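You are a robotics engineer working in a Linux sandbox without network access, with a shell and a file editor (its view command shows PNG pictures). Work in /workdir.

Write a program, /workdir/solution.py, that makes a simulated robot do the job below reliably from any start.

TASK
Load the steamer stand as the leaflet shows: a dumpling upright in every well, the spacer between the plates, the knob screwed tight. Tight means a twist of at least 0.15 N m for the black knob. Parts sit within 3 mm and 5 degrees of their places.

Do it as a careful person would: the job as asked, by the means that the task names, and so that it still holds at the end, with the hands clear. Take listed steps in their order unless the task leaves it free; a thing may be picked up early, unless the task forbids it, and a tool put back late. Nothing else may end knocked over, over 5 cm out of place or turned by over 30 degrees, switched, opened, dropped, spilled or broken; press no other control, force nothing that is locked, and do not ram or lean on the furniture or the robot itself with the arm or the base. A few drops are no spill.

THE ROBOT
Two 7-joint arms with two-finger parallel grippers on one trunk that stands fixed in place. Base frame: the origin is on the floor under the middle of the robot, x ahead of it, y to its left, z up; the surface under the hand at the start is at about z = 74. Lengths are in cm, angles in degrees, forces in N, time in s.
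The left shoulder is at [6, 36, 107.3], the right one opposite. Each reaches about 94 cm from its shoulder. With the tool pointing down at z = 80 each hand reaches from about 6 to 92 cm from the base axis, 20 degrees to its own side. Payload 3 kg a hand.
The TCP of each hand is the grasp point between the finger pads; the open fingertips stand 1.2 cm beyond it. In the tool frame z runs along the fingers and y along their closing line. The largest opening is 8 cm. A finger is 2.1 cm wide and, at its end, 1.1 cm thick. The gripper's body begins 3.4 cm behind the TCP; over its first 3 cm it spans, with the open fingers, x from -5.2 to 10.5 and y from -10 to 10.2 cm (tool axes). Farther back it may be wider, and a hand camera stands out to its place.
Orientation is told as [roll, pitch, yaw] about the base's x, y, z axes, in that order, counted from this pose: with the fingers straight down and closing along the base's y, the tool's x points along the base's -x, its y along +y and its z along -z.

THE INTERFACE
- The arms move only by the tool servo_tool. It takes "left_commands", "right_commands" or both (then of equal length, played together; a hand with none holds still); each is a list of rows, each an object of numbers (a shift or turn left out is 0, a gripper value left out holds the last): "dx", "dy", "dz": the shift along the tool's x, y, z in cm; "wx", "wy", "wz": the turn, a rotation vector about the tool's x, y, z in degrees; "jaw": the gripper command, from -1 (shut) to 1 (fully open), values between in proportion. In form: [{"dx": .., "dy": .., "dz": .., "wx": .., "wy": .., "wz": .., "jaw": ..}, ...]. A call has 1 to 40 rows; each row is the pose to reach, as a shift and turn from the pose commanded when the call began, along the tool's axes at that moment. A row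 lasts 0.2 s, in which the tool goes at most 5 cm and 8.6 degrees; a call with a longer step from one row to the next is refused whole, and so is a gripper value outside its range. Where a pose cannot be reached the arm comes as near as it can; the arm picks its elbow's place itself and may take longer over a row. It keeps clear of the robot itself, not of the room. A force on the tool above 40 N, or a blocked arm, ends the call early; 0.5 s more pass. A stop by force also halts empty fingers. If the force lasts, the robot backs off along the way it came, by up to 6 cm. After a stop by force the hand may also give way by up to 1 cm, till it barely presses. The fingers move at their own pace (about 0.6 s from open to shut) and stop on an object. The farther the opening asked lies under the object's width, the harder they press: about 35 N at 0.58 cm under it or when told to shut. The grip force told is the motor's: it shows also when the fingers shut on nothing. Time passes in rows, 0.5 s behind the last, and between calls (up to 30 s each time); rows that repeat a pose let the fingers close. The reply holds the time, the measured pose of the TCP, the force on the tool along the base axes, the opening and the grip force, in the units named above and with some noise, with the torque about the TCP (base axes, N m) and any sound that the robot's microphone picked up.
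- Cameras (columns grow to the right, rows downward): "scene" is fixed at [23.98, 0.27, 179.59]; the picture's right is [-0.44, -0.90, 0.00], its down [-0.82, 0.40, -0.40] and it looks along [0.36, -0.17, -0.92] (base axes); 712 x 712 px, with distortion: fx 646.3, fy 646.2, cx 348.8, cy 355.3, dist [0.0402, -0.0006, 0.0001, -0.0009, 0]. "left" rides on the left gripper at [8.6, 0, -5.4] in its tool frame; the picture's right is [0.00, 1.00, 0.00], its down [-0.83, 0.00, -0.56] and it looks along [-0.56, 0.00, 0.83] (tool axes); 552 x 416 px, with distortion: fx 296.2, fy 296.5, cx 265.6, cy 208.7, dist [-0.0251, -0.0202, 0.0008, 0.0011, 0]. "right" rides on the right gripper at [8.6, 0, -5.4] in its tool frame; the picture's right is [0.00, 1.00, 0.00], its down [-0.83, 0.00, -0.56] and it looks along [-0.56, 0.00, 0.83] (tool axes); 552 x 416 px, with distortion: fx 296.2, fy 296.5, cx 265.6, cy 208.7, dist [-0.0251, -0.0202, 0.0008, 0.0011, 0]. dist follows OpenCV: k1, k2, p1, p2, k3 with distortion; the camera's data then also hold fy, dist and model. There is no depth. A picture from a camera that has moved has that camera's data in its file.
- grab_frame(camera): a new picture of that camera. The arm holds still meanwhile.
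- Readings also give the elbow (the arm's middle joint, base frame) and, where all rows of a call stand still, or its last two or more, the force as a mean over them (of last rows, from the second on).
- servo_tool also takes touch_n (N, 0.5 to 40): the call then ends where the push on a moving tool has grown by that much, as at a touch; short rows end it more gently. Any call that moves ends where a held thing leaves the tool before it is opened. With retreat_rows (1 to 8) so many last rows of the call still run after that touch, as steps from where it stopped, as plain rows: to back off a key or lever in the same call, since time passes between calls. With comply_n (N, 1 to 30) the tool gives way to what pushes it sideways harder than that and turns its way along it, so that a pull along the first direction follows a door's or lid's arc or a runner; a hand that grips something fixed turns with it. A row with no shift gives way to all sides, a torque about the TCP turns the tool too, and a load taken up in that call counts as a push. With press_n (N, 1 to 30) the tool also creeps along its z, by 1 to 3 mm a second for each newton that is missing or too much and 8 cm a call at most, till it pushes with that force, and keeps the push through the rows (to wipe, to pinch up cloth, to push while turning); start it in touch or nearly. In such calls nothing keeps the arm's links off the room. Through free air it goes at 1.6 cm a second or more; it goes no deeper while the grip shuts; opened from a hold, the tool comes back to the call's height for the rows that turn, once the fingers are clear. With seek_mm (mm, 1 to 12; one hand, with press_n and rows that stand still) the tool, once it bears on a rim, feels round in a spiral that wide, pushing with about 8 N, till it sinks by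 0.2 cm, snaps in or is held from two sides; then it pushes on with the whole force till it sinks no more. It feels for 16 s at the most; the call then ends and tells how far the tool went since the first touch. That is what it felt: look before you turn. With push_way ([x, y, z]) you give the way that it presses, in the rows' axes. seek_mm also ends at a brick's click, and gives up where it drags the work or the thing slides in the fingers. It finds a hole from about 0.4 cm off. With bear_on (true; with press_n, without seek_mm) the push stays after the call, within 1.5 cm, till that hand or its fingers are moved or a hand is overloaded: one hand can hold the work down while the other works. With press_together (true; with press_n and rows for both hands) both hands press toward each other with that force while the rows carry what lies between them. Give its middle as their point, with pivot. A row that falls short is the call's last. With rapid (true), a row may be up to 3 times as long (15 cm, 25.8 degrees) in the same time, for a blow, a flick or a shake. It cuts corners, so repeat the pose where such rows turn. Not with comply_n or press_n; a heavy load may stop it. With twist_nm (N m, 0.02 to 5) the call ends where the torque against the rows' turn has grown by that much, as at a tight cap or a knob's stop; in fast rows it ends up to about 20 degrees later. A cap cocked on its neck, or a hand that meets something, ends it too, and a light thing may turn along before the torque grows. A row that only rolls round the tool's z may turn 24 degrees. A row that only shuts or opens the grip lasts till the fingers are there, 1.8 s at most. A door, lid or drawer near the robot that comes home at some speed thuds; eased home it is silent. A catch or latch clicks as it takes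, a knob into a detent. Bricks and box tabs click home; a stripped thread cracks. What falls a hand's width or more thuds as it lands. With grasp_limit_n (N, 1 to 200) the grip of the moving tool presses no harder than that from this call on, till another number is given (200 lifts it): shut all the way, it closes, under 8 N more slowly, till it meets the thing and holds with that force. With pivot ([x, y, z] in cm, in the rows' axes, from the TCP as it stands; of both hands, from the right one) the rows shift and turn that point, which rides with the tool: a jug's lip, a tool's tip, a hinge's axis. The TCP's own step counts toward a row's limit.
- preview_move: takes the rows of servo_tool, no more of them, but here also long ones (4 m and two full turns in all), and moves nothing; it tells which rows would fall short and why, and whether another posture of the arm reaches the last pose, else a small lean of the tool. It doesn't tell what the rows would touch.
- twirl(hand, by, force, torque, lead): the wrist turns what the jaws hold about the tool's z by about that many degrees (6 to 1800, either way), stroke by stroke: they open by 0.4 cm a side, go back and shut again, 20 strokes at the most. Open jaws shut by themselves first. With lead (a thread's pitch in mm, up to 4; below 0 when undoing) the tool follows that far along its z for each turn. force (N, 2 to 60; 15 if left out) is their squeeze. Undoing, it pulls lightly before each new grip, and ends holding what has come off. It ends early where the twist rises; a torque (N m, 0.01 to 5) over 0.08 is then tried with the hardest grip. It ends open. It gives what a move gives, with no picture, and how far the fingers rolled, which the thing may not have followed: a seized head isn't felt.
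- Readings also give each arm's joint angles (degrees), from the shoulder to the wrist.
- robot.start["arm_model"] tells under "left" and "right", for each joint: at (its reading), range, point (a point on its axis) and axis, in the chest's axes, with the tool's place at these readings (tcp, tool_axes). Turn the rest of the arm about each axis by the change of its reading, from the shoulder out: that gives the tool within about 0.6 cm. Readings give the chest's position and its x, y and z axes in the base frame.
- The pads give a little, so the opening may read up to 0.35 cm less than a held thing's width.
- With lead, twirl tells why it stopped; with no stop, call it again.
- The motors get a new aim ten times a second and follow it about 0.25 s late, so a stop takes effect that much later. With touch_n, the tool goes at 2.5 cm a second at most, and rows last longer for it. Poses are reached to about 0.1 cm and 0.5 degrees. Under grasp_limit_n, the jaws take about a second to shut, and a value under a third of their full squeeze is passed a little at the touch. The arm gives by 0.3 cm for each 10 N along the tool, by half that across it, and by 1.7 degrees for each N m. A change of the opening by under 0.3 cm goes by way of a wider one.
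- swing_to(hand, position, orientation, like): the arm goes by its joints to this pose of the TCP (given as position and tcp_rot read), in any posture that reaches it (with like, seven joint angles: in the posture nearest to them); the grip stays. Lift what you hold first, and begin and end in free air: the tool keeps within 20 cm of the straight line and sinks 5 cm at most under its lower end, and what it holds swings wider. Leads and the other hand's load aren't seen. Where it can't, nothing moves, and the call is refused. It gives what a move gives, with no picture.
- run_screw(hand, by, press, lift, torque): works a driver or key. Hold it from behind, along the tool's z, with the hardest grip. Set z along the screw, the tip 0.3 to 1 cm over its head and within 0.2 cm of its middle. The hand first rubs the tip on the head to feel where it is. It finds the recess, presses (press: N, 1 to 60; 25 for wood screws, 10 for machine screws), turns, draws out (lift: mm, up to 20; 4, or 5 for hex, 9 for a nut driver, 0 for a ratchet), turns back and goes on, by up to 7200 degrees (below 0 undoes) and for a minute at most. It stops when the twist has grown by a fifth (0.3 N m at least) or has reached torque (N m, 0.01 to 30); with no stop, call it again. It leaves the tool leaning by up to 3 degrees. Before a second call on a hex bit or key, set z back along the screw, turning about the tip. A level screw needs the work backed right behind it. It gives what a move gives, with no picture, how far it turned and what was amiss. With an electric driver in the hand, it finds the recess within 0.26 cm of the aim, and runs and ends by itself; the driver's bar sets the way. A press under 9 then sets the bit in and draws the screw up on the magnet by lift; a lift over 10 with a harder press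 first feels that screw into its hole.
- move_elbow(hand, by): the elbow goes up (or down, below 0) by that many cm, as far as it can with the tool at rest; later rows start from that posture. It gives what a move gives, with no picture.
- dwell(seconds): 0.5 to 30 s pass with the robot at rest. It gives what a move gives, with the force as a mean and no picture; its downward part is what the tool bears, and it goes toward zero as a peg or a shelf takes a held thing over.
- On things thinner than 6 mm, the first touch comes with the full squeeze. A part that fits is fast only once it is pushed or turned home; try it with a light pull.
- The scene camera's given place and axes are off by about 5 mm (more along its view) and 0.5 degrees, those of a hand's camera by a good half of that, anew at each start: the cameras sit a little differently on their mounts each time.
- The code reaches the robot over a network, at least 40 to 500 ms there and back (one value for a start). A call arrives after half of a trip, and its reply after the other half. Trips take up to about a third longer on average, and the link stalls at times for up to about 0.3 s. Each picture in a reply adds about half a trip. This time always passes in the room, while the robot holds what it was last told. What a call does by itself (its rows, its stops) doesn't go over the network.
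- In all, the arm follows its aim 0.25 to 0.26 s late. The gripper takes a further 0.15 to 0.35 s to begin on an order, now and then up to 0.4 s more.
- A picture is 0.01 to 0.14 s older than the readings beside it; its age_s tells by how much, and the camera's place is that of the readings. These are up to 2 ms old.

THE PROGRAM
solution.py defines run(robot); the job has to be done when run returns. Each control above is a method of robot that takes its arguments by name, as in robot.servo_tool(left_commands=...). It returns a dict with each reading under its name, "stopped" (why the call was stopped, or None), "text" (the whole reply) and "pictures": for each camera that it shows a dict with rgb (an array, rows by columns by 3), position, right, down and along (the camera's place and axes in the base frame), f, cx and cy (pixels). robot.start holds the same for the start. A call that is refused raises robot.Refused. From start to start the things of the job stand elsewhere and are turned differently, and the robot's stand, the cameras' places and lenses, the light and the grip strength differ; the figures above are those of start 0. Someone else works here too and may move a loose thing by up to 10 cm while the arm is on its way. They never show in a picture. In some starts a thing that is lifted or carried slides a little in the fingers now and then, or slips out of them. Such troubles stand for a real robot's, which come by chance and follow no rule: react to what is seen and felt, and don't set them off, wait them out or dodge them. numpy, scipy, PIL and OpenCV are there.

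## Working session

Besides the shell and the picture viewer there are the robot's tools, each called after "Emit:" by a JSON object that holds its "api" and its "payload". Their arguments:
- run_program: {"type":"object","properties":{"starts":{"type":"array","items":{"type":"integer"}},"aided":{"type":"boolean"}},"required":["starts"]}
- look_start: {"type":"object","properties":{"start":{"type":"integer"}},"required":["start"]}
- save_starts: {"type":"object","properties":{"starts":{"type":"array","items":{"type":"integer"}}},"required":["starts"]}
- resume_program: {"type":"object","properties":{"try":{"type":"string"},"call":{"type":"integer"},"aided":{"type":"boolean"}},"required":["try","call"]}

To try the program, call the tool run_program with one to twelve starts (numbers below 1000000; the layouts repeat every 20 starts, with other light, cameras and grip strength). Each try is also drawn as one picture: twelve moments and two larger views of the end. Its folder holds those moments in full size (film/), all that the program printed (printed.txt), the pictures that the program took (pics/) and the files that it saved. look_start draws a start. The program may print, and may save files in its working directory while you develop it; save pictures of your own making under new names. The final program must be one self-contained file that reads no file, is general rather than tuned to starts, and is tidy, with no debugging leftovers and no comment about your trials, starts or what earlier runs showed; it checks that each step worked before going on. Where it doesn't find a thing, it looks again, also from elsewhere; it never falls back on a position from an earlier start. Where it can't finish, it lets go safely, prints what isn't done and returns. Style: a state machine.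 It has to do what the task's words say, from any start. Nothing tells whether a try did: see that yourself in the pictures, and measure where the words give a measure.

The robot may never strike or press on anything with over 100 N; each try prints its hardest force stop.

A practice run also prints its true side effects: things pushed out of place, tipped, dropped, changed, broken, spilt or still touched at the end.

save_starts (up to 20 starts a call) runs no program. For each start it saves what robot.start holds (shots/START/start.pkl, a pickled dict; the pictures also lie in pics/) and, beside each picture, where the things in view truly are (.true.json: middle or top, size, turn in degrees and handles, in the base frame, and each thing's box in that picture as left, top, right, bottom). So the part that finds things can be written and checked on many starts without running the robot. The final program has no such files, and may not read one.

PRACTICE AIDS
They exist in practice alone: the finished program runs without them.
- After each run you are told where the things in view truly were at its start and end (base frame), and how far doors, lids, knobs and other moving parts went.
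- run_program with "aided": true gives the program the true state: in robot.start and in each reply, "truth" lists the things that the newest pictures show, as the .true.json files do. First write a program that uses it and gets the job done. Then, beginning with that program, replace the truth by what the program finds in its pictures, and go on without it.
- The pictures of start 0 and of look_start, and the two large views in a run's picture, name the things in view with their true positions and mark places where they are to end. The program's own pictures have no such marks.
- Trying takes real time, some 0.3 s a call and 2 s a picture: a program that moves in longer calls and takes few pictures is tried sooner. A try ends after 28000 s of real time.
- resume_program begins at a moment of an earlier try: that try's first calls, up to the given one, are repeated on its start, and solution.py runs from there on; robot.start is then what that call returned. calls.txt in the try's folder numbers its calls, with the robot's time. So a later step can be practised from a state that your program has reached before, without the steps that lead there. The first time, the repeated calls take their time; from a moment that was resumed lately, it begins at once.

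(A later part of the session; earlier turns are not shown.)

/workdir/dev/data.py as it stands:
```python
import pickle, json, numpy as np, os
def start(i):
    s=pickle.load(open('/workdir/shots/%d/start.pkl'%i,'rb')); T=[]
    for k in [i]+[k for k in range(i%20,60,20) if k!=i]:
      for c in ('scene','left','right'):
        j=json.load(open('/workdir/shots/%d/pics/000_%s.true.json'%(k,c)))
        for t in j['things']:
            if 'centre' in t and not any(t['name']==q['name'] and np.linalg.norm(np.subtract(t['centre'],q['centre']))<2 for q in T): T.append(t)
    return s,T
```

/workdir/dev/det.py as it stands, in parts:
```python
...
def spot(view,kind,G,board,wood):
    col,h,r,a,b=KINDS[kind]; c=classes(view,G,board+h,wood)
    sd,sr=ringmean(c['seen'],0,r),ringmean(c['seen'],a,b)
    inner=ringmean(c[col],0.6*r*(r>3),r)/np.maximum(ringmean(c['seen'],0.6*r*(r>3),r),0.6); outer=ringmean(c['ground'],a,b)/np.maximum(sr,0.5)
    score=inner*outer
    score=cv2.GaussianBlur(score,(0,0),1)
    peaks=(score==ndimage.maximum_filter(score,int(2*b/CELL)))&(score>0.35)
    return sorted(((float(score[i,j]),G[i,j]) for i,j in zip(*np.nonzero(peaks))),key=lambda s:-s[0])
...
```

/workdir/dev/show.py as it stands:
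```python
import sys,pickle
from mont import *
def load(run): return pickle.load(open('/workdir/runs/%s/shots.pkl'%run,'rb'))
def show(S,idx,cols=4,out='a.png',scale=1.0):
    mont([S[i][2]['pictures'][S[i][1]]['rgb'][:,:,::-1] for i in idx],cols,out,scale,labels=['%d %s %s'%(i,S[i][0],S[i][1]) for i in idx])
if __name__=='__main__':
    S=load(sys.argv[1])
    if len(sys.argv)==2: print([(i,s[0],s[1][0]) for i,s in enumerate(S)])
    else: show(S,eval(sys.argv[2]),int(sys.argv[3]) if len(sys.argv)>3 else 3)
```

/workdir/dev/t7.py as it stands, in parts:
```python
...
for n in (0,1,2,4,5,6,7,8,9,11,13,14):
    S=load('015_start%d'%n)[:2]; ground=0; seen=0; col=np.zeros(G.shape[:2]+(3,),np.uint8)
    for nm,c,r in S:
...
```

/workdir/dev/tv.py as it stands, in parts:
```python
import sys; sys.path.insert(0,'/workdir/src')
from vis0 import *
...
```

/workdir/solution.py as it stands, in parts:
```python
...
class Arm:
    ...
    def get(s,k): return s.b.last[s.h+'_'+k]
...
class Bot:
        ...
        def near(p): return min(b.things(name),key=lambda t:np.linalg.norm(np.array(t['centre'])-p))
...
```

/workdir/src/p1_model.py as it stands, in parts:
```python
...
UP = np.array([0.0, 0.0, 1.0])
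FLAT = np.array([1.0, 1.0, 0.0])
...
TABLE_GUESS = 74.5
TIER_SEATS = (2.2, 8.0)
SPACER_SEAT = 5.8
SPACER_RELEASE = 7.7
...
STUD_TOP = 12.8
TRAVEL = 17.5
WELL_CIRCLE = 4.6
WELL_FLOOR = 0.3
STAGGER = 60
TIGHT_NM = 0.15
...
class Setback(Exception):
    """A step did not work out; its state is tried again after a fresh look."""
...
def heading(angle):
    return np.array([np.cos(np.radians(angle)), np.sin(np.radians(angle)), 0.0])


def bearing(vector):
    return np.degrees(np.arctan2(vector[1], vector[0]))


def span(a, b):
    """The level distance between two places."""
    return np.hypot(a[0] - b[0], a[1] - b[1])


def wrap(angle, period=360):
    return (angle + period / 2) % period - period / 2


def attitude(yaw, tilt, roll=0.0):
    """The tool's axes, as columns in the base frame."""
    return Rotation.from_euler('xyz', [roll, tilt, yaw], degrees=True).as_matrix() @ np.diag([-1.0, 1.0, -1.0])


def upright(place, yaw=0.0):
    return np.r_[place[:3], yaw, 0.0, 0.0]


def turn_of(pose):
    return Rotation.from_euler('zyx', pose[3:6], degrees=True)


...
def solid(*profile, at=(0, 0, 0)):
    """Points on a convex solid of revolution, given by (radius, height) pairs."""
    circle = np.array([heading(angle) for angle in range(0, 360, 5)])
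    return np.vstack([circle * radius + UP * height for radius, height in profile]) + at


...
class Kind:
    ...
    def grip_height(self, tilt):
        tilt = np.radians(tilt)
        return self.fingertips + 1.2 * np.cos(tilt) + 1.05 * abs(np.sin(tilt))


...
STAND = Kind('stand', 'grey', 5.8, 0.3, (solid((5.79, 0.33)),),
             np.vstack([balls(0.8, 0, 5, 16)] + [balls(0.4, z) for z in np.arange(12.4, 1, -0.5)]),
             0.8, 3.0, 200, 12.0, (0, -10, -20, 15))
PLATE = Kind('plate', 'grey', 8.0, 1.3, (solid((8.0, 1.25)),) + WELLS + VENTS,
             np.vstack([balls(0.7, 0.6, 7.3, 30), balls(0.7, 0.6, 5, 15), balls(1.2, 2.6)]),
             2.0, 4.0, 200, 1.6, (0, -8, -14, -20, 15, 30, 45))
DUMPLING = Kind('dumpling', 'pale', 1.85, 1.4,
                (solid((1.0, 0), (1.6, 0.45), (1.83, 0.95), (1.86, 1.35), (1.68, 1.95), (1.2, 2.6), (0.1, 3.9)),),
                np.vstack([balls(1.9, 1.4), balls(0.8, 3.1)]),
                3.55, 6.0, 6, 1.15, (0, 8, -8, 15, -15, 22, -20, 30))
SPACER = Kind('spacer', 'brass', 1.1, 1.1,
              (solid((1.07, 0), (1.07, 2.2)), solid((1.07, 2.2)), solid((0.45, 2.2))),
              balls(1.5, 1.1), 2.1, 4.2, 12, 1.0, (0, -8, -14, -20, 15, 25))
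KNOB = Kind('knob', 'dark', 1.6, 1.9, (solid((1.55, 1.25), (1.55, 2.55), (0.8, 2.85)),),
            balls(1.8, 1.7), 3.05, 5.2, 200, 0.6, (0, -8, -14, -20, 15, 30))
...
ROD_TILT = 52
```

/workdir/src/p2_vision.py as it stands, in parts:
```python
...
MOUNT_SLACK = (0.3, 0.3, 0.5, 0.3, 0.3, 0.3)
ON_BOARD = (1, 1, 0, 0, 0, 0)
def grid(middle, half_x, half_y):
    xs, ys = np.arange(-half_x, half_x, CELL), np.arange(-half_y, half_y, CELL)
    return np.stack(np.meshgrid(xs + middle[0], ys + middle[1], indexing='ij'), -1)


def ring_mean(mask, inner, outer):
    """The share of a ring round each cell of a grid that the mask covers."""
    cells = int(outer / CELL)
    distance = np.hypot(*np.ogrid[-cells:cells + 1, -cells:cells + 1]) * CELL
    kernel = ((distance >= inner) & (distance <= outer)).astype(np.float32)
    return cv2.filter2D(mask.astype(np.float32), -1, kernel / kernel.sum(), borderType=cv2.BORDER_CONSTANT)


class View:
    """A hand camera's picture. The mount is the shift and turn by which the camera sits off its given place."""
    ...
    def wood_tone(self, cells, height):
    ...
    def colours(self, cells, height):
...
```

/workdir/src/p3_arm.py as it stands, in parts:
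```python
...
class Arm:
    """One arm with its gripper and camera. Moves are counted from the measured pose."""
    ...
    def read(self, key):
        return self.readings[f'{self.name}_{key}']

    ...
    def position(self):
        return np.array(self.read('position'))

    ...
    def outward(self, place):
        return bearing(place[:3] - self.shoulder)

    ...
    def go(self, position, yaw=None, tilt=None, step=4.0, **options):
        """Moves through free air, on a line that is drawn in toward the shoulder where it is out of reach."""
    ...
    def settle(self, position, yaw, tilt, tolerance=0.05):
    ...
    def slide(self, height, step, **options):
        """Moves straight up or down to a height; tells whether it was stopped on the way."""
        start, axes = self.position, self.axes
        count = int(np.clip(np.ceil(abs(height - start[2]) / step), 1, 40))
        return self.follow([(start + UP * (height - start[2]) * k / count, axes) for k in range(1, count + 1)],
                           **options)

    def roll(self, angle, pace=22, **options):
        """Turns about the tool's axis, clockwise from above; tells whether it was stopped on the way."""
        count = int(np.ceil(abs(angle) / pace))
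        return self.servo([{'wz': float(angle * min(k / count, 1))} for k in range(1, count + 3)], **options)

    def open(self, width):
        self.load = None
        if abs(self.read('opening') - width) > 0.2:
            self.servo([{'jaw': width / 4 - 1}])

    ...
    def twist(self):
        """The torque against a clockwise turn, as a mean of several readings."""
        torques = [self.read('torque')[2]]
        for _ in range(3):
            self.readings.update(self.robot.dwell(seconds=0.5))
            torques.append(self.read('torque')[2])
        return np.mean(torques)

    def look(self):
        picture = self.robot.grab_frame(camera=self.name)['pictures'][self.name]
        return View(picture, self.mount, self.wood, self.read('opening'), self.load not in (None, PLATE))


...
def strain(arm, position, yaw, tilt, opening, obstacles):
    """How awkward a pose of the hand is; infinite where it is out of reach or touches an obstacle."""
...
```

```bash
cd /workdir/src; cat > p4_job.py <<'E'


# ---------------------------------------------------------------- the job

SURVEY_STATIONS = ((0, 26), (12, 26), (-10, 26), (4, 19), (4, 36))  # ahead of the middle, to the hand's side
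# Yaw from the outward direction, tilt, and the stand's place ahead of and beside the hand.
CALIBRATION_VIEWS = ((0, 0, 0, 0), (-80, 0, 4, -8), (-80, 22, -5, 8), (0, -10, 12, 0), (80, 22, -5, -8), (80, 0, 4, 8))
PROBES = ((0, 0), (0.22, 0), (-0.22, 0), (0, 0.22), (0, -0.22), (0.45, 0), (-0.45, 0))  # along and across the pads
ON_ROD = (1, 1, 0.1, 0, 1, 1)
LOOSELY_ON_ROD = (1, 1, 1, 0, 3, 3)


@dataclass(eq=False)
class Part:
    kind: Kind
    pose: np.ndarray

    def body(self):
        return self.kind.body + np.r_[self.pose[:3], 0]


class Job:
    """The state machine: each state is a method that checks its own outcome and returns the next state."""

    def __init__(self, robot):
        readings = dict(robot.start)
        self.left, self.right = self.arms = Arm(robot, readings, 'left'), Arm(robot, readings, 'right')
        self.level = TABLE_GUESS
        self.stand = None     # its place on the board
        self.tiers = []       # the yaws of the plates on it
        self.filled = []      # (tier, well) of the dumplings in it
        self.spacer_on = self.knob_on = self.tight = False
        self.loose = []       # the parts that are still on the board
        self.scenery = None   # spheres on the outline of whatever else stands on the table
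        self.board = None     # the outline round the parts as they were found
        self.offset = None    # of the carried part's underside, in the tool frame
        self.origin = None    # where the carried part was taken
        self.stroke_ends = 0

    # ------------------------------------------------------------ what is where

    def top(self):
        """The uppermost of stand and plates."""
        if not self.tiers:
            return Part(STAND, upright(self.stand))
        return Part(PLATE, upright(self.stand + UP * TIER_SEATS[len(self.tiers) - 1], self.tiers[-1]))

    def well(self, tier, well):
        return self.stand + WELL_CIRCLE * heading(self.tiers[tier] + 120 * well) + UP * (TIER_SEATS[tier] + WELL_FLOOR)

    def wanted(self):
        return {PLATE: 2 - len(self.tiers), KNOB: 1 - self.knob_on, SPACER: 1 - self.spacer_on,
                DUMPLING: 6 - len(self.filled)}

    def obstacles(self, place):
        """Spheres for all that the hand must keep clear of while it works on a part at this place."""
        parts = self.loose + [Part(STAND, self.stand)] + [Part(DUMPLING, self.well(*well)) for well in self.filled]
        parts += [Part(SPACER, self.stand + UP * SPACER_SEAT)] * self.spacer_on
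        bodies = [part.body() for part in parts if np.linalg.norm(part.pose[:3] - place[:3]) > 1.2]
        for seat in TIER_SEATS[:len(self.tiers)]:
            plate = Part(PLATE, self.stand + UP * seat)
            if np.linalg.norm(plate.pose - place[:3]) > 1.2:
                in_well = span(place, self.stand) < PLATE.radius and abs(place[2] - plate.pose[2]) < 1.5
                bodies.append(plate.body()[-1:] if in_well else plate.body())
        return np.vstack(bodies + [self.scenery])

    def free_spot(self, kind, near, arms, reach, room):
        """The nearest place on the board with room round it, within reach of these arms."""
        others = [part for part in self.loose + [self.top()] if span(part.pose, near) > 0.5]
        cells = grid(near, 30, 40)[::2, ::2].reshape(-1, 2)
        for x, y in cells[np.argsort(np.linalg.norm(cells - near[:2], axis=1))]:
            if (cv2.pointPolygonTest(self.board, (x, y), True) > min(kind.radius, STAND.radius)
                    and all(span((x, y), arm.shoulder) < reach for arm in arms)
                    and all(span((x, y), part.pose) > part.kind.radius + room for part in others)):
                return np.array([x, y, self.level])
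        raise Setback(f'there is no free place for the {kind.name}')

    # ------------------------------------------------------------ looking

    def look_over_table(self):
        """Finds the stand and the parts still to be loaded, from as many places as that takes."""
        middle = 55 if self.stand is None else self.stand[0] - 3
        cells, views = grid((middle + 12, 0), 42, 68), []
        for ahead, aside in SURVEY_STATIONS:
            for arm in self.arms:
                arm.open(8)
                arm.go(np.array([middle + ahead, arm.side * aside, self.level + 38]), 0, 10)
                views.append(arm.look())
                if arm.wood is None:
                    arm.wood = views[-1].wood = views[-1].wood_tone(cells, self.level)
            complete = self.take_stock(views, cells)
            if complete and (self.scenery is not None or len(views) > 2):
                break
        for arm in self.arms:
            self.park(arm)
        if self.stand is None:
            raise Setback('the stand is not in view')
        if self.scenery is None:
            self.map_scenery(views, cells)

    def take_stock(self, views, cells):
        """Takes the best spots of each kind for the parts; tells whether all are there."""
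        def spots(kind, height):
            found = [spot for view in views for spot in view.spots(kind, cells, height)]
            return [place for score, place in sorted(found, key=lambda spot: -spot[0]) if score > 0.6]

        top = self.top() if self.tiers else Part(STAND, UP * self.level)
        places = [place for place in spots(top.kind, top.pose[2]) if not self.tiers or span(place, self.stand) < 12]
        if places:
            self.stand = places[0] * FLAT + UP * self.level
        elif self.stand is None:
            return False
        self.loose = []
        for kind, count in self.wanted().items():
            for place in spots(kind, self.level) if count else ():
                apart = all(span(place, part.pose) > kind.radius + part.kind.radius - 1
                            for part in self.loose + [self.top()])
                if apart and sum(part.kind is kind for part in self.loose) < count:
                    self.loose.append(Part(kind, upright(place)))
        return bool(places) and len(self.loose) == sum(self.wanted().values())

    def map_scenery(self, views, cells):
        """Whatever stands on the table besides the parts counts as a tall obstacle."""
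        masks = [view.colours(cells, self.level) for view in views]
        seen, ground, blue = (np.any([mask[name] for mask in masks], axis=0) for name in ('seen', 'ground', 'blue'))
        table = cv2.fillConvexPoly(np.zeros(ground.shape, np.uint8), cv2.convexHull(cv2.findNonZero(np.uint8(ground))), 1)
        other = ring_mean(seen & ~ground & (blue | (table > 0)), 0, 1.25) > 0.95
        parts = self.loose + [self.top()]
        for part in parts:
            other &= np.linalg.norm(cells - part.pose[:2], axis=2) > part.kind.radius + 2
        outlines = cv2.findContours(np.uint8(other), cv2.RETR_EXTERNAL, cv2.CHAIN_APPROX_NONE)[0]
        self.scenery = np.array([[*cells[row, column], self.level + height, 2.2]
                                 for outline in outlines if len(outline) > 40
                                 for column, row in outline[::8, 0] for height in range(1, 27, 3)]).reshape(-1, 4)
        rims = np.vstack([solid((part.kind.radius, 0), at=part.pose[:3]) for part in parts])
        self.board = cv2.convexHull(np.float32(rims[:, :2]))

    def sight(self, arm, part):
        """Measures a part on the board that was only spotted from afar."""
        view, kind = arm.look(), part.kind
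        spots = view.spots(kind, grid(part.pose, kind.radius + 5, kind.radius + 5), self.level)
        for place in [place for _, place in spots if span(place, part.pose) < 2.5]:
            pose, score = measure(view, kind, upright(place))
            if score > 0.5:
                part.pose = pose
                return
        raise Setback(f'the {kind.name} is not where it was')

    def sight_stack(self, view):
        """Measures the stand's place and its top plate's yaw; returns how far it is from where it was thought to be."""
        top = self.top()
        slack = ON_ROD if self.tiers else ON_BOARD
        pose, score = measure(view, top.kind, top.pose, slack)
        if score < 0.6:
            for _, place in view.spots(top.kind, grid(top.pose, 20, 20), top.pose[2])[:1]:
                pose, score = measure(view, top.kind, upright(place, top.pose[3]), slack)
        if score < 0.6 or span(pose, top.pose) > 12:
            raise Setback('the stand is not where it was')
        self.stand = pose[:3] * FLAT + UP * self.level
        if self.tiers:
            self.tiers[-1] += wrap(pose[3] - self.tiers[-1], 120)
        return span(pose, top.pose)

    def view_stack(self, arm):
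        """Looks down on the stand until it is where it was last seen; returns that view."""
        for _ in range(5):
            yaw = arm.yaw if span(arm.position, self.stand) < 7 else arm.outward(self.stand)
            self.travel(arm, self.stand + heading(yaw), yaw, 10, extra=3 * len(self.tiers))
            view = arm.look()
            if self.sight_stack(view) < 0.2:
                return view
        raise Setback('the stand does not come to rest')

    def seat_of(self, view, well):
        """The pose of the dumpling in a well, or None where none stands there."""
        pose, score = measure(view, DUMPLING, upright(self.well(*well)), doubt=0.6)
        return pose if score > 0.35 else None

    # ------------------------------------------------------------ moving

    def rise(self, arm):
        if arm.position[2] < self.level + TRAVEL - 1:
            arm.go(arm.position * FLAT + UP * (self.level + TRAVEL), step=2.5)

    def travel(self, arm, place, yaw, tilt, extra=0.0):
        """Goes over a place, high enough to carry anything over the stand."""
        self.rise(arm)
        arm.go(place[:3] * FLAT + UP * (self.level + TRAVEL + extra), yaw, tilt, step=3 if arm.load else 4)

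    def park(self, arm):
        place = arm.shoulder * FLAT + [32, arm.side * 7, self.level + 28]
        if np.linalg.norm(arm.position - place) > 2:
            self.rise(arm)
            arm.go(place, 0, 0)

    def use(self, arm):
        """Takes the other arm out of this one's way."""
        self.park(self.right if arm is self.left else self.left)
        return arm

    def arm_for(self, part):
        return self.left if part.pose[1] > self.stand[1] else self.right

    def grip_point(self, kind, place, yaw, tilt):
        return place[:3] + UP * kind.grip_height(tilt) + heading(yaw) * 0.2 * (tilt > 45)

    def strains(self, arm, kind, place, tilt, yaws):
        obstacles = self.obstacles(place)
        return np.array([strain(arm, self.grip_point(kind, place, yaw, tilt), yaw, tilt, kind.gape, obstacles)
                         for yaw in yaws])

    def plan(self, arm, part, goal, tilts):
        """The yaw to take a part with and a tilt that also serves at the goal, or None."""
        best, least = None, np.inf
        for rank, tilt in enumerate(tilts):
            yaws = arm.yaws(part.pose)
            at_goal = self.strains(arm, part.kind, goal, tilt, arm.yaws(goal))
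            turning = abs(yaws - arm.yaws(goal)[at_goal.argmin()]) / 1000
            total = self.strains(arm, part.kind, part.pose, tilt, yaws) + at_goal.min() + turning + 0.08 * rank
            if total.min() < least:
                best, least = (yaws[total.argmin()], tilt), total.min()
        return best

    def best_yaw(self, arm, goal, tilt, yaws=None, dislike=0.0):
        yaws = arm.yaws(goal) if yaws is None else yaws
        total = self.strains(arm, arm.load, goal, tilt, yaws) + abs(yaws - arm.yaw) / 1000 + dislike
        if not np.isfinite(total).any():
            raise Setback(f'the hand has no room to put the {arm.load.name} in its place')
        return yaws[total.argmin()]

    def aim(self, goal, yaw, tilt):
        """Where the TCP is when the carried part stands at the goal."""
        return goal - attitude(yaw, tilt) @ self.offset

    # ------------------------------------------------------------ handling

    def grasp(self, arm, part, yaw, tilt):
        """Closes the fingers on a measured part, looking twice on the way down that it stays put."""
        kind = part.kind
        slack = ON_ROD if kind is PLATE and span(part.pose, self.stand) < 1 else ON_BOARD
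        arm.open(kind.gape)
        if span(arm.position, part.pose) > 2 or abs(arm.tilt - tilt) + abs(arm.yaw - yaw) > 5:
            self.travel(arm, part.pose, yaw, tilt)
        arm.go(self.grip_point(kind, part.pose, yaw, tilt) + 5 * UP, yaw, tilt, step=2.5)
        pose, score = measure(arm.look(), kind, part.pose, slack)
        if score < 0.4 or span(pose, part.pose) > 0.4:
            raise Setback(f'the {kind.name} has moved')
        point = self.grip_point(kind, pose, yaw, tilt)
        arm.go(point, yaw, tilt, step=1, touch_n=5)
        arm.settle(point, yaw, tilt, 0.08)
        again, score = measure(arm.look(), kind, pose, slack)
        if score < 0.3 or span(again, pose) > 0.5:
            raise Setback(f'the {kind.name} is not between the fingers')
        arm.grip(kind)
        part.pose, self.origin = pose, pose[:3]
        self.offset = (pose[:3] - arm.position) @ arm.axes * [1, 0, 1]

    def take(self, arm, part, yaw, tilt):
        """Measures a part on the board and grasps it."""
        arm.open(part.kind.gape)
        self.travel(arm, part.pose, yaw, min(tilt, 15))
        self.sight(arm, part)
        self.grasp(arm, part, yaw, tilt)
        if part in self.loose:
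            self.loose.remove(part)

    def fetch(self, kind, goal, tilts):
        """Takes the part of this kind that is nearest to the stand; returns the arm, the part and the hand's tilt."""
        if not any(part.kind is kind for part in self.loose):
            raise Setback(f'no {kind.name} is in view')
        parts = sorted((part for part in self.loose if part.kind is kind), key=lambda part: span(part.pose, self.stand))
        if kind is PLATE:
            parts.sort(key=lambda part: span(part.pose, self.arm_for(part).shoulder))
        for part in parts:
            arm = self.arm_for(part)
            grip = self.plan(arm, part, goal, tilts)
            if grip:
                self.take(self.use(arm), part, *grip)
                return arm, part, grip[1]
        arm = self.arm_for(parts[0])
        self.shift(arm, parts[0], self.free_spot(kind, parts[0].pose, [arm], 66, max(kind.radius + 2, 7)))
        raise Setback(f'the {kind.name} had to be brought to a better place first')

    def shift(self, arm, part, spot):
        """Moves a part to another place on the board."""
        grip = self.plan(arm, part, spot, part.kind.tilts)
        if not grip:
            raise Setback(f'the hand cannot get at the {part.kind.name}')
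        self.take(self.use(arm), part, *grip)
        self.set_down(arm, spot)

    def set_down(self, arm, spot):
        kind, tilt = arm.load, arm.tilt
        if kind is STAND:
            yaw = arm.yaw
            arm.slide(arm.position[2] + (0.7 if span(spot, self.origin) < 6 else 4.5), 0.7)
            arm.go(self.aim(spot, yaw, tilt) * FLAT + UP * arm.position[2], yaw, tilt, step=1)
            self.stand = spot
        else:
            yaw = self.best_yaw(arm, spot, tilt)
            self.travel(arm, self.aim(spot, yaw, tilt), yaw, tilt)
            arm.go(self.aim(spot, yaw, tilt) + 3 * UP, yaw, tilt, step=2)
        arm.slide(self.aim(spot, yaw, tilt)[2] - 0.8, 0.25, touch_n=2)
        self.let_go(arm)

    def let_go(self, arm):
        arm.open(arm.load.gape)
        self.rise(arm)

    def carry_to(self, arm, goal_of, tilt, yaws=None):
        """Carries a small part over its goal, looking until the stand is found at rest; returns the hand's yaw."""
        for _ in range(5):
            yaw = self.best_yaw(arm, goal_of(), tilt, yaws)
            self.travel(arm, self.aim(goal_of(), yaw, tilt), yaw, tilt)
            if self.sight_stack(arm.look()) < 0.5:
                return yaw
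        raise Setback('the stand does not come to rest')

    def thread(self, arm, yaw, tilt, depth):
        """Brings the carried part's bore down over the stud by a depth, feeling round where it meets the stud's end."""
        touching = self.aim(self.stand + UP * STUD_TOP, yaw, tilt)
        for along, across in PROBES:
            arm.settle(touching + along * heading(yaw) + across * heading(yaw + 90) + 0.7 * UP, yaw, tilt)
            arm.slide(touching[2] - depth - 0.3, 0.15, touch_n=3)
            if arm.position[2] < touching[2] - 0.55 * depth:
                return
            arm.slide(touching[2] + 0.7, 0.5)
        raise Setback(f'the {arm.load.name} does not go onto the rod')

    def seat_dumpling(self, arm, well, yaw, tilt):
        point = self.aim(self.well(*well), yaw, tilt)
        if arm.position[2] > point[2] + 3:
            arm.go(point + 2.5 * UP, yaw, tilt, step=2, touch_n=4)
        arm.settle(point + UP, yaw, tilt)
        if not arm.slide(point[2] - 0.7, 0.15, touch_n=1.2):
            raise Setback('the dumpling does not meet the well')
        if well not in self.filled:
            self.filled.append(well)
        self.let_go(arm)

    def pose_in_hand(self, arm, offset, turn):
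        """Measures the carried plate, given about how it is held; returns its offset and turn in the tool frame."""
        angles = Rotation.from_matrix(arm.axes @ turn).as_euler('zyx', degrees=True)
        pose, score = measure(arm.look(), PLATE, np.r_[arm.position + arm.axes @ offset, angles], LOOSELY_ON_ROD)
        if score < 0.5:
            raise Setback('the plate has slid in the fingers')
        return (pose[:3] - arm.position) @ arm.axes, arm.axes.T @ turn_of(pose).as_matrix()

    def mount_plate(self, tilts, wells_toward, strictness):
        """Puts a plate on the rod with its wells toward a direction. The other hand watches the stand meanwhile."""
        seat = UP * TIER_SEATS[len(self.tiers)]
        arm, plate, tilt = self.fetch(PLATE, self.stand + seat, tilts)
        taken, turn = self.pose_in_hand(arm, self.offset, arm.axes.T @ turn_of(plate.pose).as_matrix())
        lead = plate.pose[3] - arm.yaw
        yaws = arm.yaws(self.stand)
        yaws = yaws + wrap(wells_toward - lead - yaws[0], 10)
        astray = abs(wrap(yaws + lead - wells_toward, 120))
        yaw = self.best_yaw(arm, self.stand + seat, tilt, yaws, strictness * astray)
        self.rise(arm)

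        watcher = self.right if arm is self.left else self.left
        toward = -90 * watcher.side + 25 * watcher.side
        watcher.go(self.stand - 28 * heading(toward) + 22 * UP, toward, -15)
        self.stand_as_watched(watcher)
        self.travel(arm, self.aim(self.stand, yaw, tilt), yaw, tilt)
        now, turn = self.pose_in_hand(arm, taken, turn)
        self.offset = self.offset + now - taken
        axes = attitude(yaw, tilt) @ turn
        tilt -= np.degrees(np.arcsin(axes[:, 2] @ heading(yaw)))
        yaw -= wrap(bearing(axes[:, 0]) - yaw - lead)
        if self.stand_as_watched(watcher) > 0.15:
            raise Setback('the stand has moved')
        self.thread(arm, yaw, tilt, 1.8)
        height = self.aim(self.stand + seat, yaw, tilt)[2]
        if not arm.slide(height + 0.6, 0.4, touch_n=6):
            arm.slide(height - 0.5, 0.15, touch_n=2.5)
        self.tiers.append(wells_toward + wrap(yaw + bearing(axes[:, 0]) - arm.yaw - wells_toward, 120))
        self.let_go(arm)
        self.park(watcher)

    def stand_as_watched(self, watcher):
        """Returns how far the stand has moved since the watching hand's last picture."""
        top = self.top()
        pose, score = measure(watcher.look(), top.kind, top.pose)
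        if score < 0.4 or span(pose, top.pose) > 0.5:
            raise Setback('the stand has moved')
        before, self.watched = getattr(self, 'watched', pose), pose
        return span(pose, before)

    def check_top_plate(self, arm):
        view = self.view_stack(arm)
        pose, _ = measure(view, PLATE, self.top().pose, LOOSELY_ON_ROD)
        if abs(pose[2] - self.top().pose[2]) > 0.5:
            raise Setback('the plate is not on its seat')

    # ------------------------------------------------------------ the states

    def begin(self):
        for arm in self.arms:
            self.park(arm)
        self.look_over_table()
        return self.calibrate

    def calibrate(self):
        """Finds how each hand's camera sits on its mount, and the board's height, from views of the stand."""
        levels = []
        for arm in (self.right, self.left):
            self.use(arm).open(8)
            views = []
            for turn, tilt, ahead, aside in CALIBRATION_VIEWS:
                yaw = arm.outward(self.stand) + turn
                self.travel(arm, self.stand - ahead * heading(yaw) - aside * heading(yaw + 90), yaw, tilt, extra=1)
                arm.slide(arm.position[2], 1)
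                views.append(arm.look())
                places = [place for _, place in views[-1].spots(STAND, grid(self.stand, 10, 10), self.level)]
                if not places or span(places[0], self.stand) > 2.5:
                    raise Setback('the stand has moved')
            pose, mount, score = fit(views, STAND.shape, upright(self.stand), (2, 2, 2, 0, 0, 0),
                                     (24, 12, 6, 3, 2, 2), MOUNT_SLACK)
            if score < 0.8:
                raise Setback('the views of the stand do not agree')
            levels.append(pose[2])
            arm.mount, self.stand = mount, pose[:3]
        self.level = self.stand[2] = np.mean(levels)
        for part in self.loose:
            part.pose[2] = self.level
        return self.make_room

    def make_room(self):
        """Moves the stand a little where it is too far for one hand or too close to another part."""
        far = max(span(self.stand, arm.shoulder) for arm in self.arms) > 76.5
        crowded = any(span(part.pose, self.stand) < PLATE.radius + part.kind.radius + (1 if part.kind is PLATE else 3)
                      for part in self.loose)
        if far or crowded:
            arm = min(self.arms, key=lambda arm: span(arm.shoulder, self.stand))
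            self.shift(arm, self.top(), self.free_spot(STAND, self.stand, self.arms, 75.5, PLATE.radius + 3.5))
        return self.lower_plate

    def lower_plate(self):
        if not self.tiers:
            self.view_stack(self.use(self.left))
            self.mount_plate((ROD_TILT,), self.right.outward(self.stand) + 60, 0.02)
        self.check_top_plate(self.use(self.left))
        return self.dumplings

    def dumplings(self):
        """Puts one more dumpling into the top plate."""
        tier = len(self.tiers) - 1
        for well in [(tier, k) for k in range(3) if (tier, k) not in self.filled][:1]:
            arm, _, tilt = self.fetch(DUMPLING, self.well(*well), DUMPLING.tilts)
            yaw = self.carry_to(arm, lambda: self.well(*well), tilt)
            self.seat_dumpling(arm, well, yaw, tilt)
        return self.check_wells

    def check_wells(self):
        """Sets right a dumpling that is off the middle of its well."""
        arm, tier = self.use(self.right), len(self.tiers) - 1
        view = self.view_stack(arm)
        for well in [well for well in self.filled if well[0] == tier]:
            pose = self.seat_of(view, well)
            if pose is not None and span(pose, self.well(*well)) > 0.25:
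                raise Setback('a dumpling is off its place')
        if len(self.filled) < 3 * len(self.tiers):
            return self.dumplings
        return self.knob if tier else self.spacer

    def spacer(self):
        if not self.spacer_on:
            arm, _, tilt = self.fetch(SPACER, self.stand + UP * SPACER_RELEASE, SPACER.tilts)
            yaw = self.carry_to(arm, lambda: self.stand + UP * SPACER_RELEASE, tilt)
            self.thread(arm, yaw, tilt, 1.2)
            arm.slide(self.aim(self.stand + UP * SPACER_RELEASE, yaw, tilt)[2], 0.4, touch_n=4)
            self.spacer_on = True
            self.let_go(arm)
        view = self.view_stack(self.use(self.right))
        pose, score = measure(view, SPACER, upright(self.stand + UP * SPACER_SEAT), (0.1, 0.1, 1, 0, 0, 0))
        if score < 0.4 or abs(pose[2] - self.level - SPACER_SEAT) > 0.5:
            raise Setback('the spacer is not on its seat')
        return self.upper_plate

    def upper_plate(self):
        if len(self.tiers) < 2:
            self.view_stack(self.use(self.left))
            self.mount_plate(PLATE.tilts[:4], self.tiers[0] + STAGGER, 1.0)
        self.check_top_plate(self.use(self.left))
        return self.stagger

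    def stagger(self):
        """Turns the upper plate until its wells stand between those of the lower one."""
        error = wrap(self.tiers[1] - self.tiers[0] - STAGGER, 120)
        if abs(error) < 2:
            return self.dumplings
        arm, plate = self.use(self.left), self.top()
        yaw, tilt = self.plan(arm, plate, plate.pose[:3], (0, -8))
        self.grasp(arm, plate, yaw, tilt)
        arm.slide(arm.position[2] + 0.3, 0.3)
        arm.go(arm.position, arm.yaw - error, tilt)
        arm.slide(arm.position[2] - 0.7, 0.15, touch_n=2.5)
        self.let_go(arm)
        return self.upper_plate

    def knob(self):
        """Sets the knob on the stud and turns it until its thread holds."""
        if self.knob_on:
            return self.screw
        arm, _, _ = self.fetch(KNOB, self.stand + UP * STUD_TOP, (0,))
        yaw = self.carry_to(arm, lambda: self.stand + UP * STUD_TOP, 0, arm.yaws(self.stand)[-1:])
        self.thread(arm, yaw, 0, 0.5)
        arm.roll(270, press_n=3)
        if not arm.slide(arm.position[2] + 0.5, 0.1, touch_n=6):
            raise Setback('the thread of the knob has not caught')
        arm.slide(arm.position[2] - 0.6, 0.1, touch_n=4)
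        self.knob_on, self.knob_height = True, arm.position[2]
        arm.open(KNOB.gape)
        return self.screw

    def screw(self):
        """One stroke on the knob, pressing so that the stand does not turn along."""
        arm = self.use(self.left)
        yaw = arm.yaws(self.stand)[-1]
        if span(arm.position, self.stand) < 1.5:
            if yaw - arm.yaw > 10:
                arm.roll(arm.yaw - yaw)
        else:
            arm.open(KNOB.gape)
            self.travel(arm, self.stand, yaw, 0)
        if self.sight_stack(arm.look()) > 1:
            raise Setback('the stand has moved')
        point = self.stand * FLAT + UP * self.knob_height
        arm.settle(point, yaw, 0, 0.08)
        arm.grip(KNOB)
        arm.load = None
        arm.roll(1, press_n=8)
        seated = arm.roll(270, press_n=8, twist_nm=0.1)
        while seated and not self.tight and arm.yaw > yaw - 280:
            arm.roll(6, pace=3, press_n=14)
            self.tight = arm.twist() > TIGHT_NM + 0.08
        self.knob_height = arm.position[2]
        arm.open(KNOB.gape)
        self.stroke_ends += 1
        if self.stroke_ends > 14:
            raise Setback('the knob does not get tight')
        return self.finish if self.tight else self.screw

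    def finish(self):
        self.view_stack(self.left)
        for arm in self.arms:
            self.park(arm)
        print('The steamer stand is loaded and its knob is tight.')
        return None

    # ------------------------------------------------------------ setbacks

    def clear_hands(self):
        """Puts back what is held and takes both hands away."""
        for arm in sorted(self.arms, key=lambda arm: arm.load is not None):
            if arm.load:
                self.set_down(arm, self.origin)
            elif arm.position[2] < self.level + TRAVEL - 1:
                arm.open(min(max(arm.read('opening') + 1, 4), 5.2))
            self.park(arm)


def run(robot):
    job = Job(robot)
    state, setbacks, upset = job.begin, 0, False
    while state and setbacks <= MAX_SETBACKS:
        try:
            if upset:
                job.clear_hands()
                job.look_over_table()
                upset = False
            state = state()
        except (Setback, robot.Refused) as trouble:
            print(f'{state.__name__}: {trouble}')
            setbacks, upset = setbacks + 1, True
E
cat > harness.py <<'E'


# ======== practice harness (not part of the final program)
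import pickle, traceback, sys
np.set_printoptions(precision=2, suppress=True, linewidth=200)
_run = run
_LOG = None; _T = [0.0]; _TRUTH = [None]; _SHOTS = []
MAX_SETBACKS = 8
def _log(*a): print('%6.1f' % _T[0], *a, file=_LOG, flush=True)
def _near(name, p):
    ts = [t for t in _TRUTH[0] or [] if t['name'].endswith(name) and 'centre' in t]
    if not ts: return None
    return min(ts, key=lambda t: np.linalg.norm(np.r_[t['centre'][:2], t['foot_top_z'][0]] - p[:3]))
def _caller():
    return '/'.join(f.name for f in traceback.extract_stack() if f.filename == __file__ or 'solution' in f.filename if not f.name.startswith(('_', '<', 'run', 'servo', 'follow')))
class _Proxy:
    def __init__(s, robot): s.r = robot; s.start = robot.start; s.Refused = robot.Refused; s.job = None
    def __getattr__(s, name):
        def _call(**kw):
            rep = getattr(s.r, name)(**kw)
            if 't' in rep: _T[0] = rep['t']
            if rep.get('truth') is not None: _TRUTH[0] = rep['truth']
            if name == 'grab_frame':
                c = kw['camera']; arm = getattr(s.job, c, None)
                _SHOTS.append((_caller(), c, dict(rep, t=_T[0], mount=arm.mount.copy() if arm else None, wood=arm.wood if arm else None, load=arm.load.name if arm and arm.load else None, state={k: v for k, v in s.job.left.readings.items() if k not in ('pictures', 'arm_model', 'truth')})))
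                _log('PIC', len(_SHOTS) - 1, c, _caller())
            else:
                h = 'left' if 'left_commands' in kw or kw.get('hand') == 'left' or name == 'dwell' else 'right'
                extra = [x[:110] for x in rep['text'].split('\n') if not x.startswith(('t:', 'left_', 'right_', 'chest', 'left joints', 'right joints', 'stops so'))]
                arm = getattr(s.job, h); held = ''
                if arm.load and 'position' in str(rep.keys()):
                    p = np.array(rep[h + '_position']); t = _near(arm.load.name, p - [0, 0, 2.5])
                    r = rep[h + '_tcp_rot']
                    if t: held = 'HELD %s tilt %s yaw %.0f' % ((np.array(t['centre']) - p) @ attitude(r[2], r[1], r[0]), t['tilt'], wrap(t['yaw'] - r[2]))
                _log(h[0], _caller(), rep[h + '_position'], rep[h + '_tcp_rot'], 'F', rep[h + '_contact_force'], 'Tz', rep[h + '_torque'][2], 'op', rep[h + '_opening'], 'J7', rep[h + '_joint angles'][6], held, extra or '')
            return rep
        return _call
_measure = measure
def measure(view, kind, pose, *a, **k):
    out, score = _measure(view, kind, pose, *a, **k)
    t = _near(kind.name, out); s = ''
    if t: s = 'ERR %s yaw %.1f tilt %s' % (out[:3] - np.r_[t['centre'][:2], t['foot_top_z'][0]], wrap(out[3] - t['yaw'] - 90, 120) if kind is PLATE else 0, t['tilt'])
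    _log('   MEAS', _caller().split('/')[-2], kind.name, out, 'score %.2f' % score, 'from guess %.2f' % span(out, pose), s)
    return out, score
_init = Job.__init__
def _jobinit(self, robot): _init(self, robot); robot.job = self; _hook(self)
Job.__init__ = _jobinit
def _hook(job): pass
_sinit = Setback.__init__
def _setback(self, *a): _sinit(self, *a); _log('SETBACK', *a, _caller())
Setback.__init__ = _setback
_fit = fit
def fit(views, *a, **k):
    out = _fit(views, *a, **k)
    if len(views) > 1: _log('   CAL', out[0], out[1], out[2], (_near('stand', out[0]) or {}).get('centre'))
    return out
def run(robot):
    global _LOG
    _LOG = open('log.txt', 'w'); proxy = _Proxy(robot)
    try: _run(proxy)
    except Exception: traceback.print_exc(file=_LOG); print(traceback.format_exc()[-700:])
    finally:
        j = proxy.job
        _log('END', j.stand, j.level, j.tiers, j.filled); _LOG.close(); pickle.dump(_SHOTS, open('shots.pkl', 'wb'))
E
cat > build.sh <<'E'
#!/bin/bash
# usage: build.sh [final | extra harness files...]
cd /workdir/src
cat p1_model.py p2_vision.py p3_arm.py p4_job.py > sol.py
if [ "$1" = final ]; then cp sol.py ../solution.py; else cat sol.py harness.py "$@" > ../solution.py; fi
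python -m pyflakes sol.py 2>/dev/null; python -c "import sol"
E
chmod +x build.sh; ./build.sh; cd ../dev; cat > t8.py <<'E'
import sys; sys.path.insert(0,'/workdir/src')
from sol import *
from data import start
from show import load
import time
np.set_printoptions(precision=2,suppress=True,linewidth=200)
class Rb:
    def __init__(s,st): s.start=st
for n in (0,1,2,4,5,6,7,8,9,11,13,14):
    st,T=start(n); j=Job(Rb(st)); j.level=75.; t0=time.time()
    cells=grid((67,0),42,68); V=[]
    for nm,c,r in load('015_start%d'%n)[:2]:
        v=View(r['pictures'][c],np.zeros(6),None,8,False); v.wood=v.wood_tone(cells,75); V.append(v)
    ok=j.take_stock(V,cells); j.map_scenery(V,cells); t1=time.time()
    err=max(min(span(p.pose,t['centre']) for t in T if t['name'].endswith(p.kind.name)) for p in j.loose+[j.top()])
    out=[]
    def do(kind,goal,tilts,key):
        parts=sorted([p for p in j.loose if p.kind is kind],key=key)
        for p in parts:
            arm=j.arm_for(p); g=j.plan(arm,p,goal,tilts)
            if g:
                a=j.strains(arm,kind,p.pose,g[1],[g[0]])[0]; b=j.strains(arm,kind,goal,g[1],arm.yaws(goal)); j.loose.remove(p)
                out.append('%s%d/%d>%d(%.1f,%.1f)'%(kind.name[0],g[1],g[0],arm.yaws(goal)[b.argmin()],a,b.min())); return
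            out.append('NO-'+kind.name)
    ks=lambda p:span(p.pose,j.stand); kp=lambda p:span(p.pose,j.left.shoulder)
    do(PLATE,j.stand+UP*2.2,(52,),kp); j.tiers.append(j.right.outward(j.stand)+60)
    for k in range(3): do(DUMPLING,j.well(0,k),DUMPLING.tilts,ks); j.filled.append((0,k))
    do(SPACER,j.stand+UP*SPACER_RELEASE,SPACER.tilts,ks); j.spacer_on=True
    do(PLATE,j.stand+UP*8,PLATE.tilts[:4],kp); j.tiers.append(j.tiers[0]+60)
    for k in range(3): do(DUMPLING,j.well(1,k),DUMPLING.tilts,ks); j.filled.append((1,k))
    do(KNOB,j.stand+UP*STUD_TOP,(0,),ks)
    print(n,ok,round(err,1),len(j.scenery),'%.1f %.1f'%(t1-t0,time.time()-t1),' '.join(out))
E
python t8.py
```

```text
0 True 0.8 1179 2.2 2.4 p52/-120>-121(0.4,2.1) d15/82>113(0.4,1.0) d15/84>189(0.4,1.2) d15/42>-4(0.3,1.0) s-20/30>59(0.3,1.1) p0/-73>-71(0.3,0.7) d8/70>133(0.4,0.5) d-8/52>85(0.3,0.4) d8/28>29(0.3,0.4) k0/82>-91(0.5,0.7)
1 True 0.9 1107 2.1 2.8 p52/-67>-102(0.3,2.1) d15/86>117(0.4,0.9) d15/90>194(0.4,1.2) d15/23>-48(0.3,1.1) s-20/7>64(0.4,1.1) p0/-64>-62(0.3,0.7) d8/86>138(0.4,0.5) d-8/55>90(0.3,0.4) d8/32>34(0.3,0.4) k0/81>-82(0.5,0.7)
2 True 0.9 981 2.2 2.5 p52/-62>-106(0.3,2.1) d15/74>118(0.5,1.4) d15/96>195(0.4,1.2) d22/35>-57(0.3,1.3) s-20/41>65(0.4,1.1) p0/-49>-56(0.3,0.7) d8/88>148(0.4,0.5) d-8/47>92(0.3,0.4) d-8/38>35(0.3,1.0) k0/-39>-26(0.4,0.7)
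4 True 0.7 828 1.9 2.6 p52/-126>-127(0.4,2.1) d22/137>122(0.5,1.7) d15/89>189(0.4,1.2) d22/-60>-63(0.5,1.8) s-20/14>59(1.2,1.1) p-20/-22>-57(0.4,0.6) d8/79>142(0.4,0.5) d-8/42>86(0.3,0.4) d-8/32>29(0.3,1.4) NO-knob
5 True 0.4 1620 2.4 4.0 p52/-72>-106(0.4,2.1) d15/82>117(0.4,1.5) d15/36>174(0.7,1.6) d22/46>-58(0.3,1.4) s-20/1>64(0.6,1.1) p-8/-39>-56(0.3,0.7) d8/27>157(0.4,0.5) d-8/47>91(0.3,0.4) d-8/38>34(0.3,1.0) k0/84>-86(0.8,0.7)
6 True 0.8 1413 2.1 2.7 p52/-61>-87(0.3,2.1) d15/75>121(0.4,0.9) d15/99>198(0.4,1.2) d15/10>-44(0.4,1.0) s-20/11>68(0.4,1.1) p0/-59>-57(0.3,0.7) d8/87>152(0.4,0.5) d0/59>95(0.3,0.6) d0/50>38(0.4,0.6) k0/-58>-77(0.3,0.7)
7 True 0.4 1620 2.1 3.1 p52/-62>-98(0.3,2.1) d15/84>119(0.5,0.9) d15/88>195(0.4,1.2) d15/46>-47(0.3,1.0) s-20/40>65(0.4,1.1) p0/-59>-58(0.3,0.7) d8/89>149(0.4,0.5) d0/80>92(0.5,0.6) d0/48>35(0.3,0.6) k0/84>-28(0.5,0.7)
8 True 0.6 1665 2.3 4.7 p52/-51>65(0.3,2.2) d15/74>110(0.5,0.9) d15/36>187(0.5,1.2) d22/37>-66(0.7,1.0) s-20/-7>57(0.4,1.1) p-8/-37>-64(0.3,0.7) d8/75>140(0.4,0.5) d-8/48>83(0.3,0.4) d0/18>27(0.4,0.6) k0/-54>-34(0.6,0.7)
9 True 0.4 1863 2.1 3.1 p52/-66>-73(0.4,2.1) d22/78>134(0.4,1.1) d15/103>201(0.4,1.2) d22/30>-51(0.3,1.2) s-20/34>71(0.3,1.1) p0/-55>-53(0.3,0.7) d8/95>154(0.4,0.5) d0/52>98(0.4,0.6) d-8/-87>41(0.9,0.8) k0/-65>-73(0.4,0.7)
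11 True 0.6 1278 2.2 2.4 p52/-68>-94(0.3,2.1) d15/91>120(0.4,0.9) d15/95>197(0.4,1.2) d15/32>3(0.3,1.0) s-20/18>67(0.3,1.1) p0/-65>-64(0.3,0.7) d8/85>140(0.4,0.5) d-8/53>93(0.3,0.4) d8/31>37(0.3,0.4) k0/92>-84(0.8,0.7)
13 True 0.8 1863 1.9 3.0 p52/-64>-108(0.3,2.1) d15/77>116(0.4,0.9) d15/91>192(0.4,1.2) d15/19>0(0.3,1.0) s-20/53>62(0.3,1.1) p0/-69>-68(0.3,0.7) d8/80>136(0.4,0.5) d0/50>88(0.3,0.6) d8/39>32(0.3,0.4) k0/-78>-88(0.4,0.7)
14 True 0.7 2115 1.7 2.7 p52/-58>-56(0.3,2.1) d15/83>127(0.5,0.9) d15/96>203(0.3,1.2) d15/116>-39(0.4,1.0) s-20/35>73(0.3,1.1) p0/-56>-56(0.3,0.7) d8/91>147(0.4,0.5) d0/39>100(0.3,0.6) d0/45>43(0.3,0.6) k0/89>-76(0.5,0.7)
```

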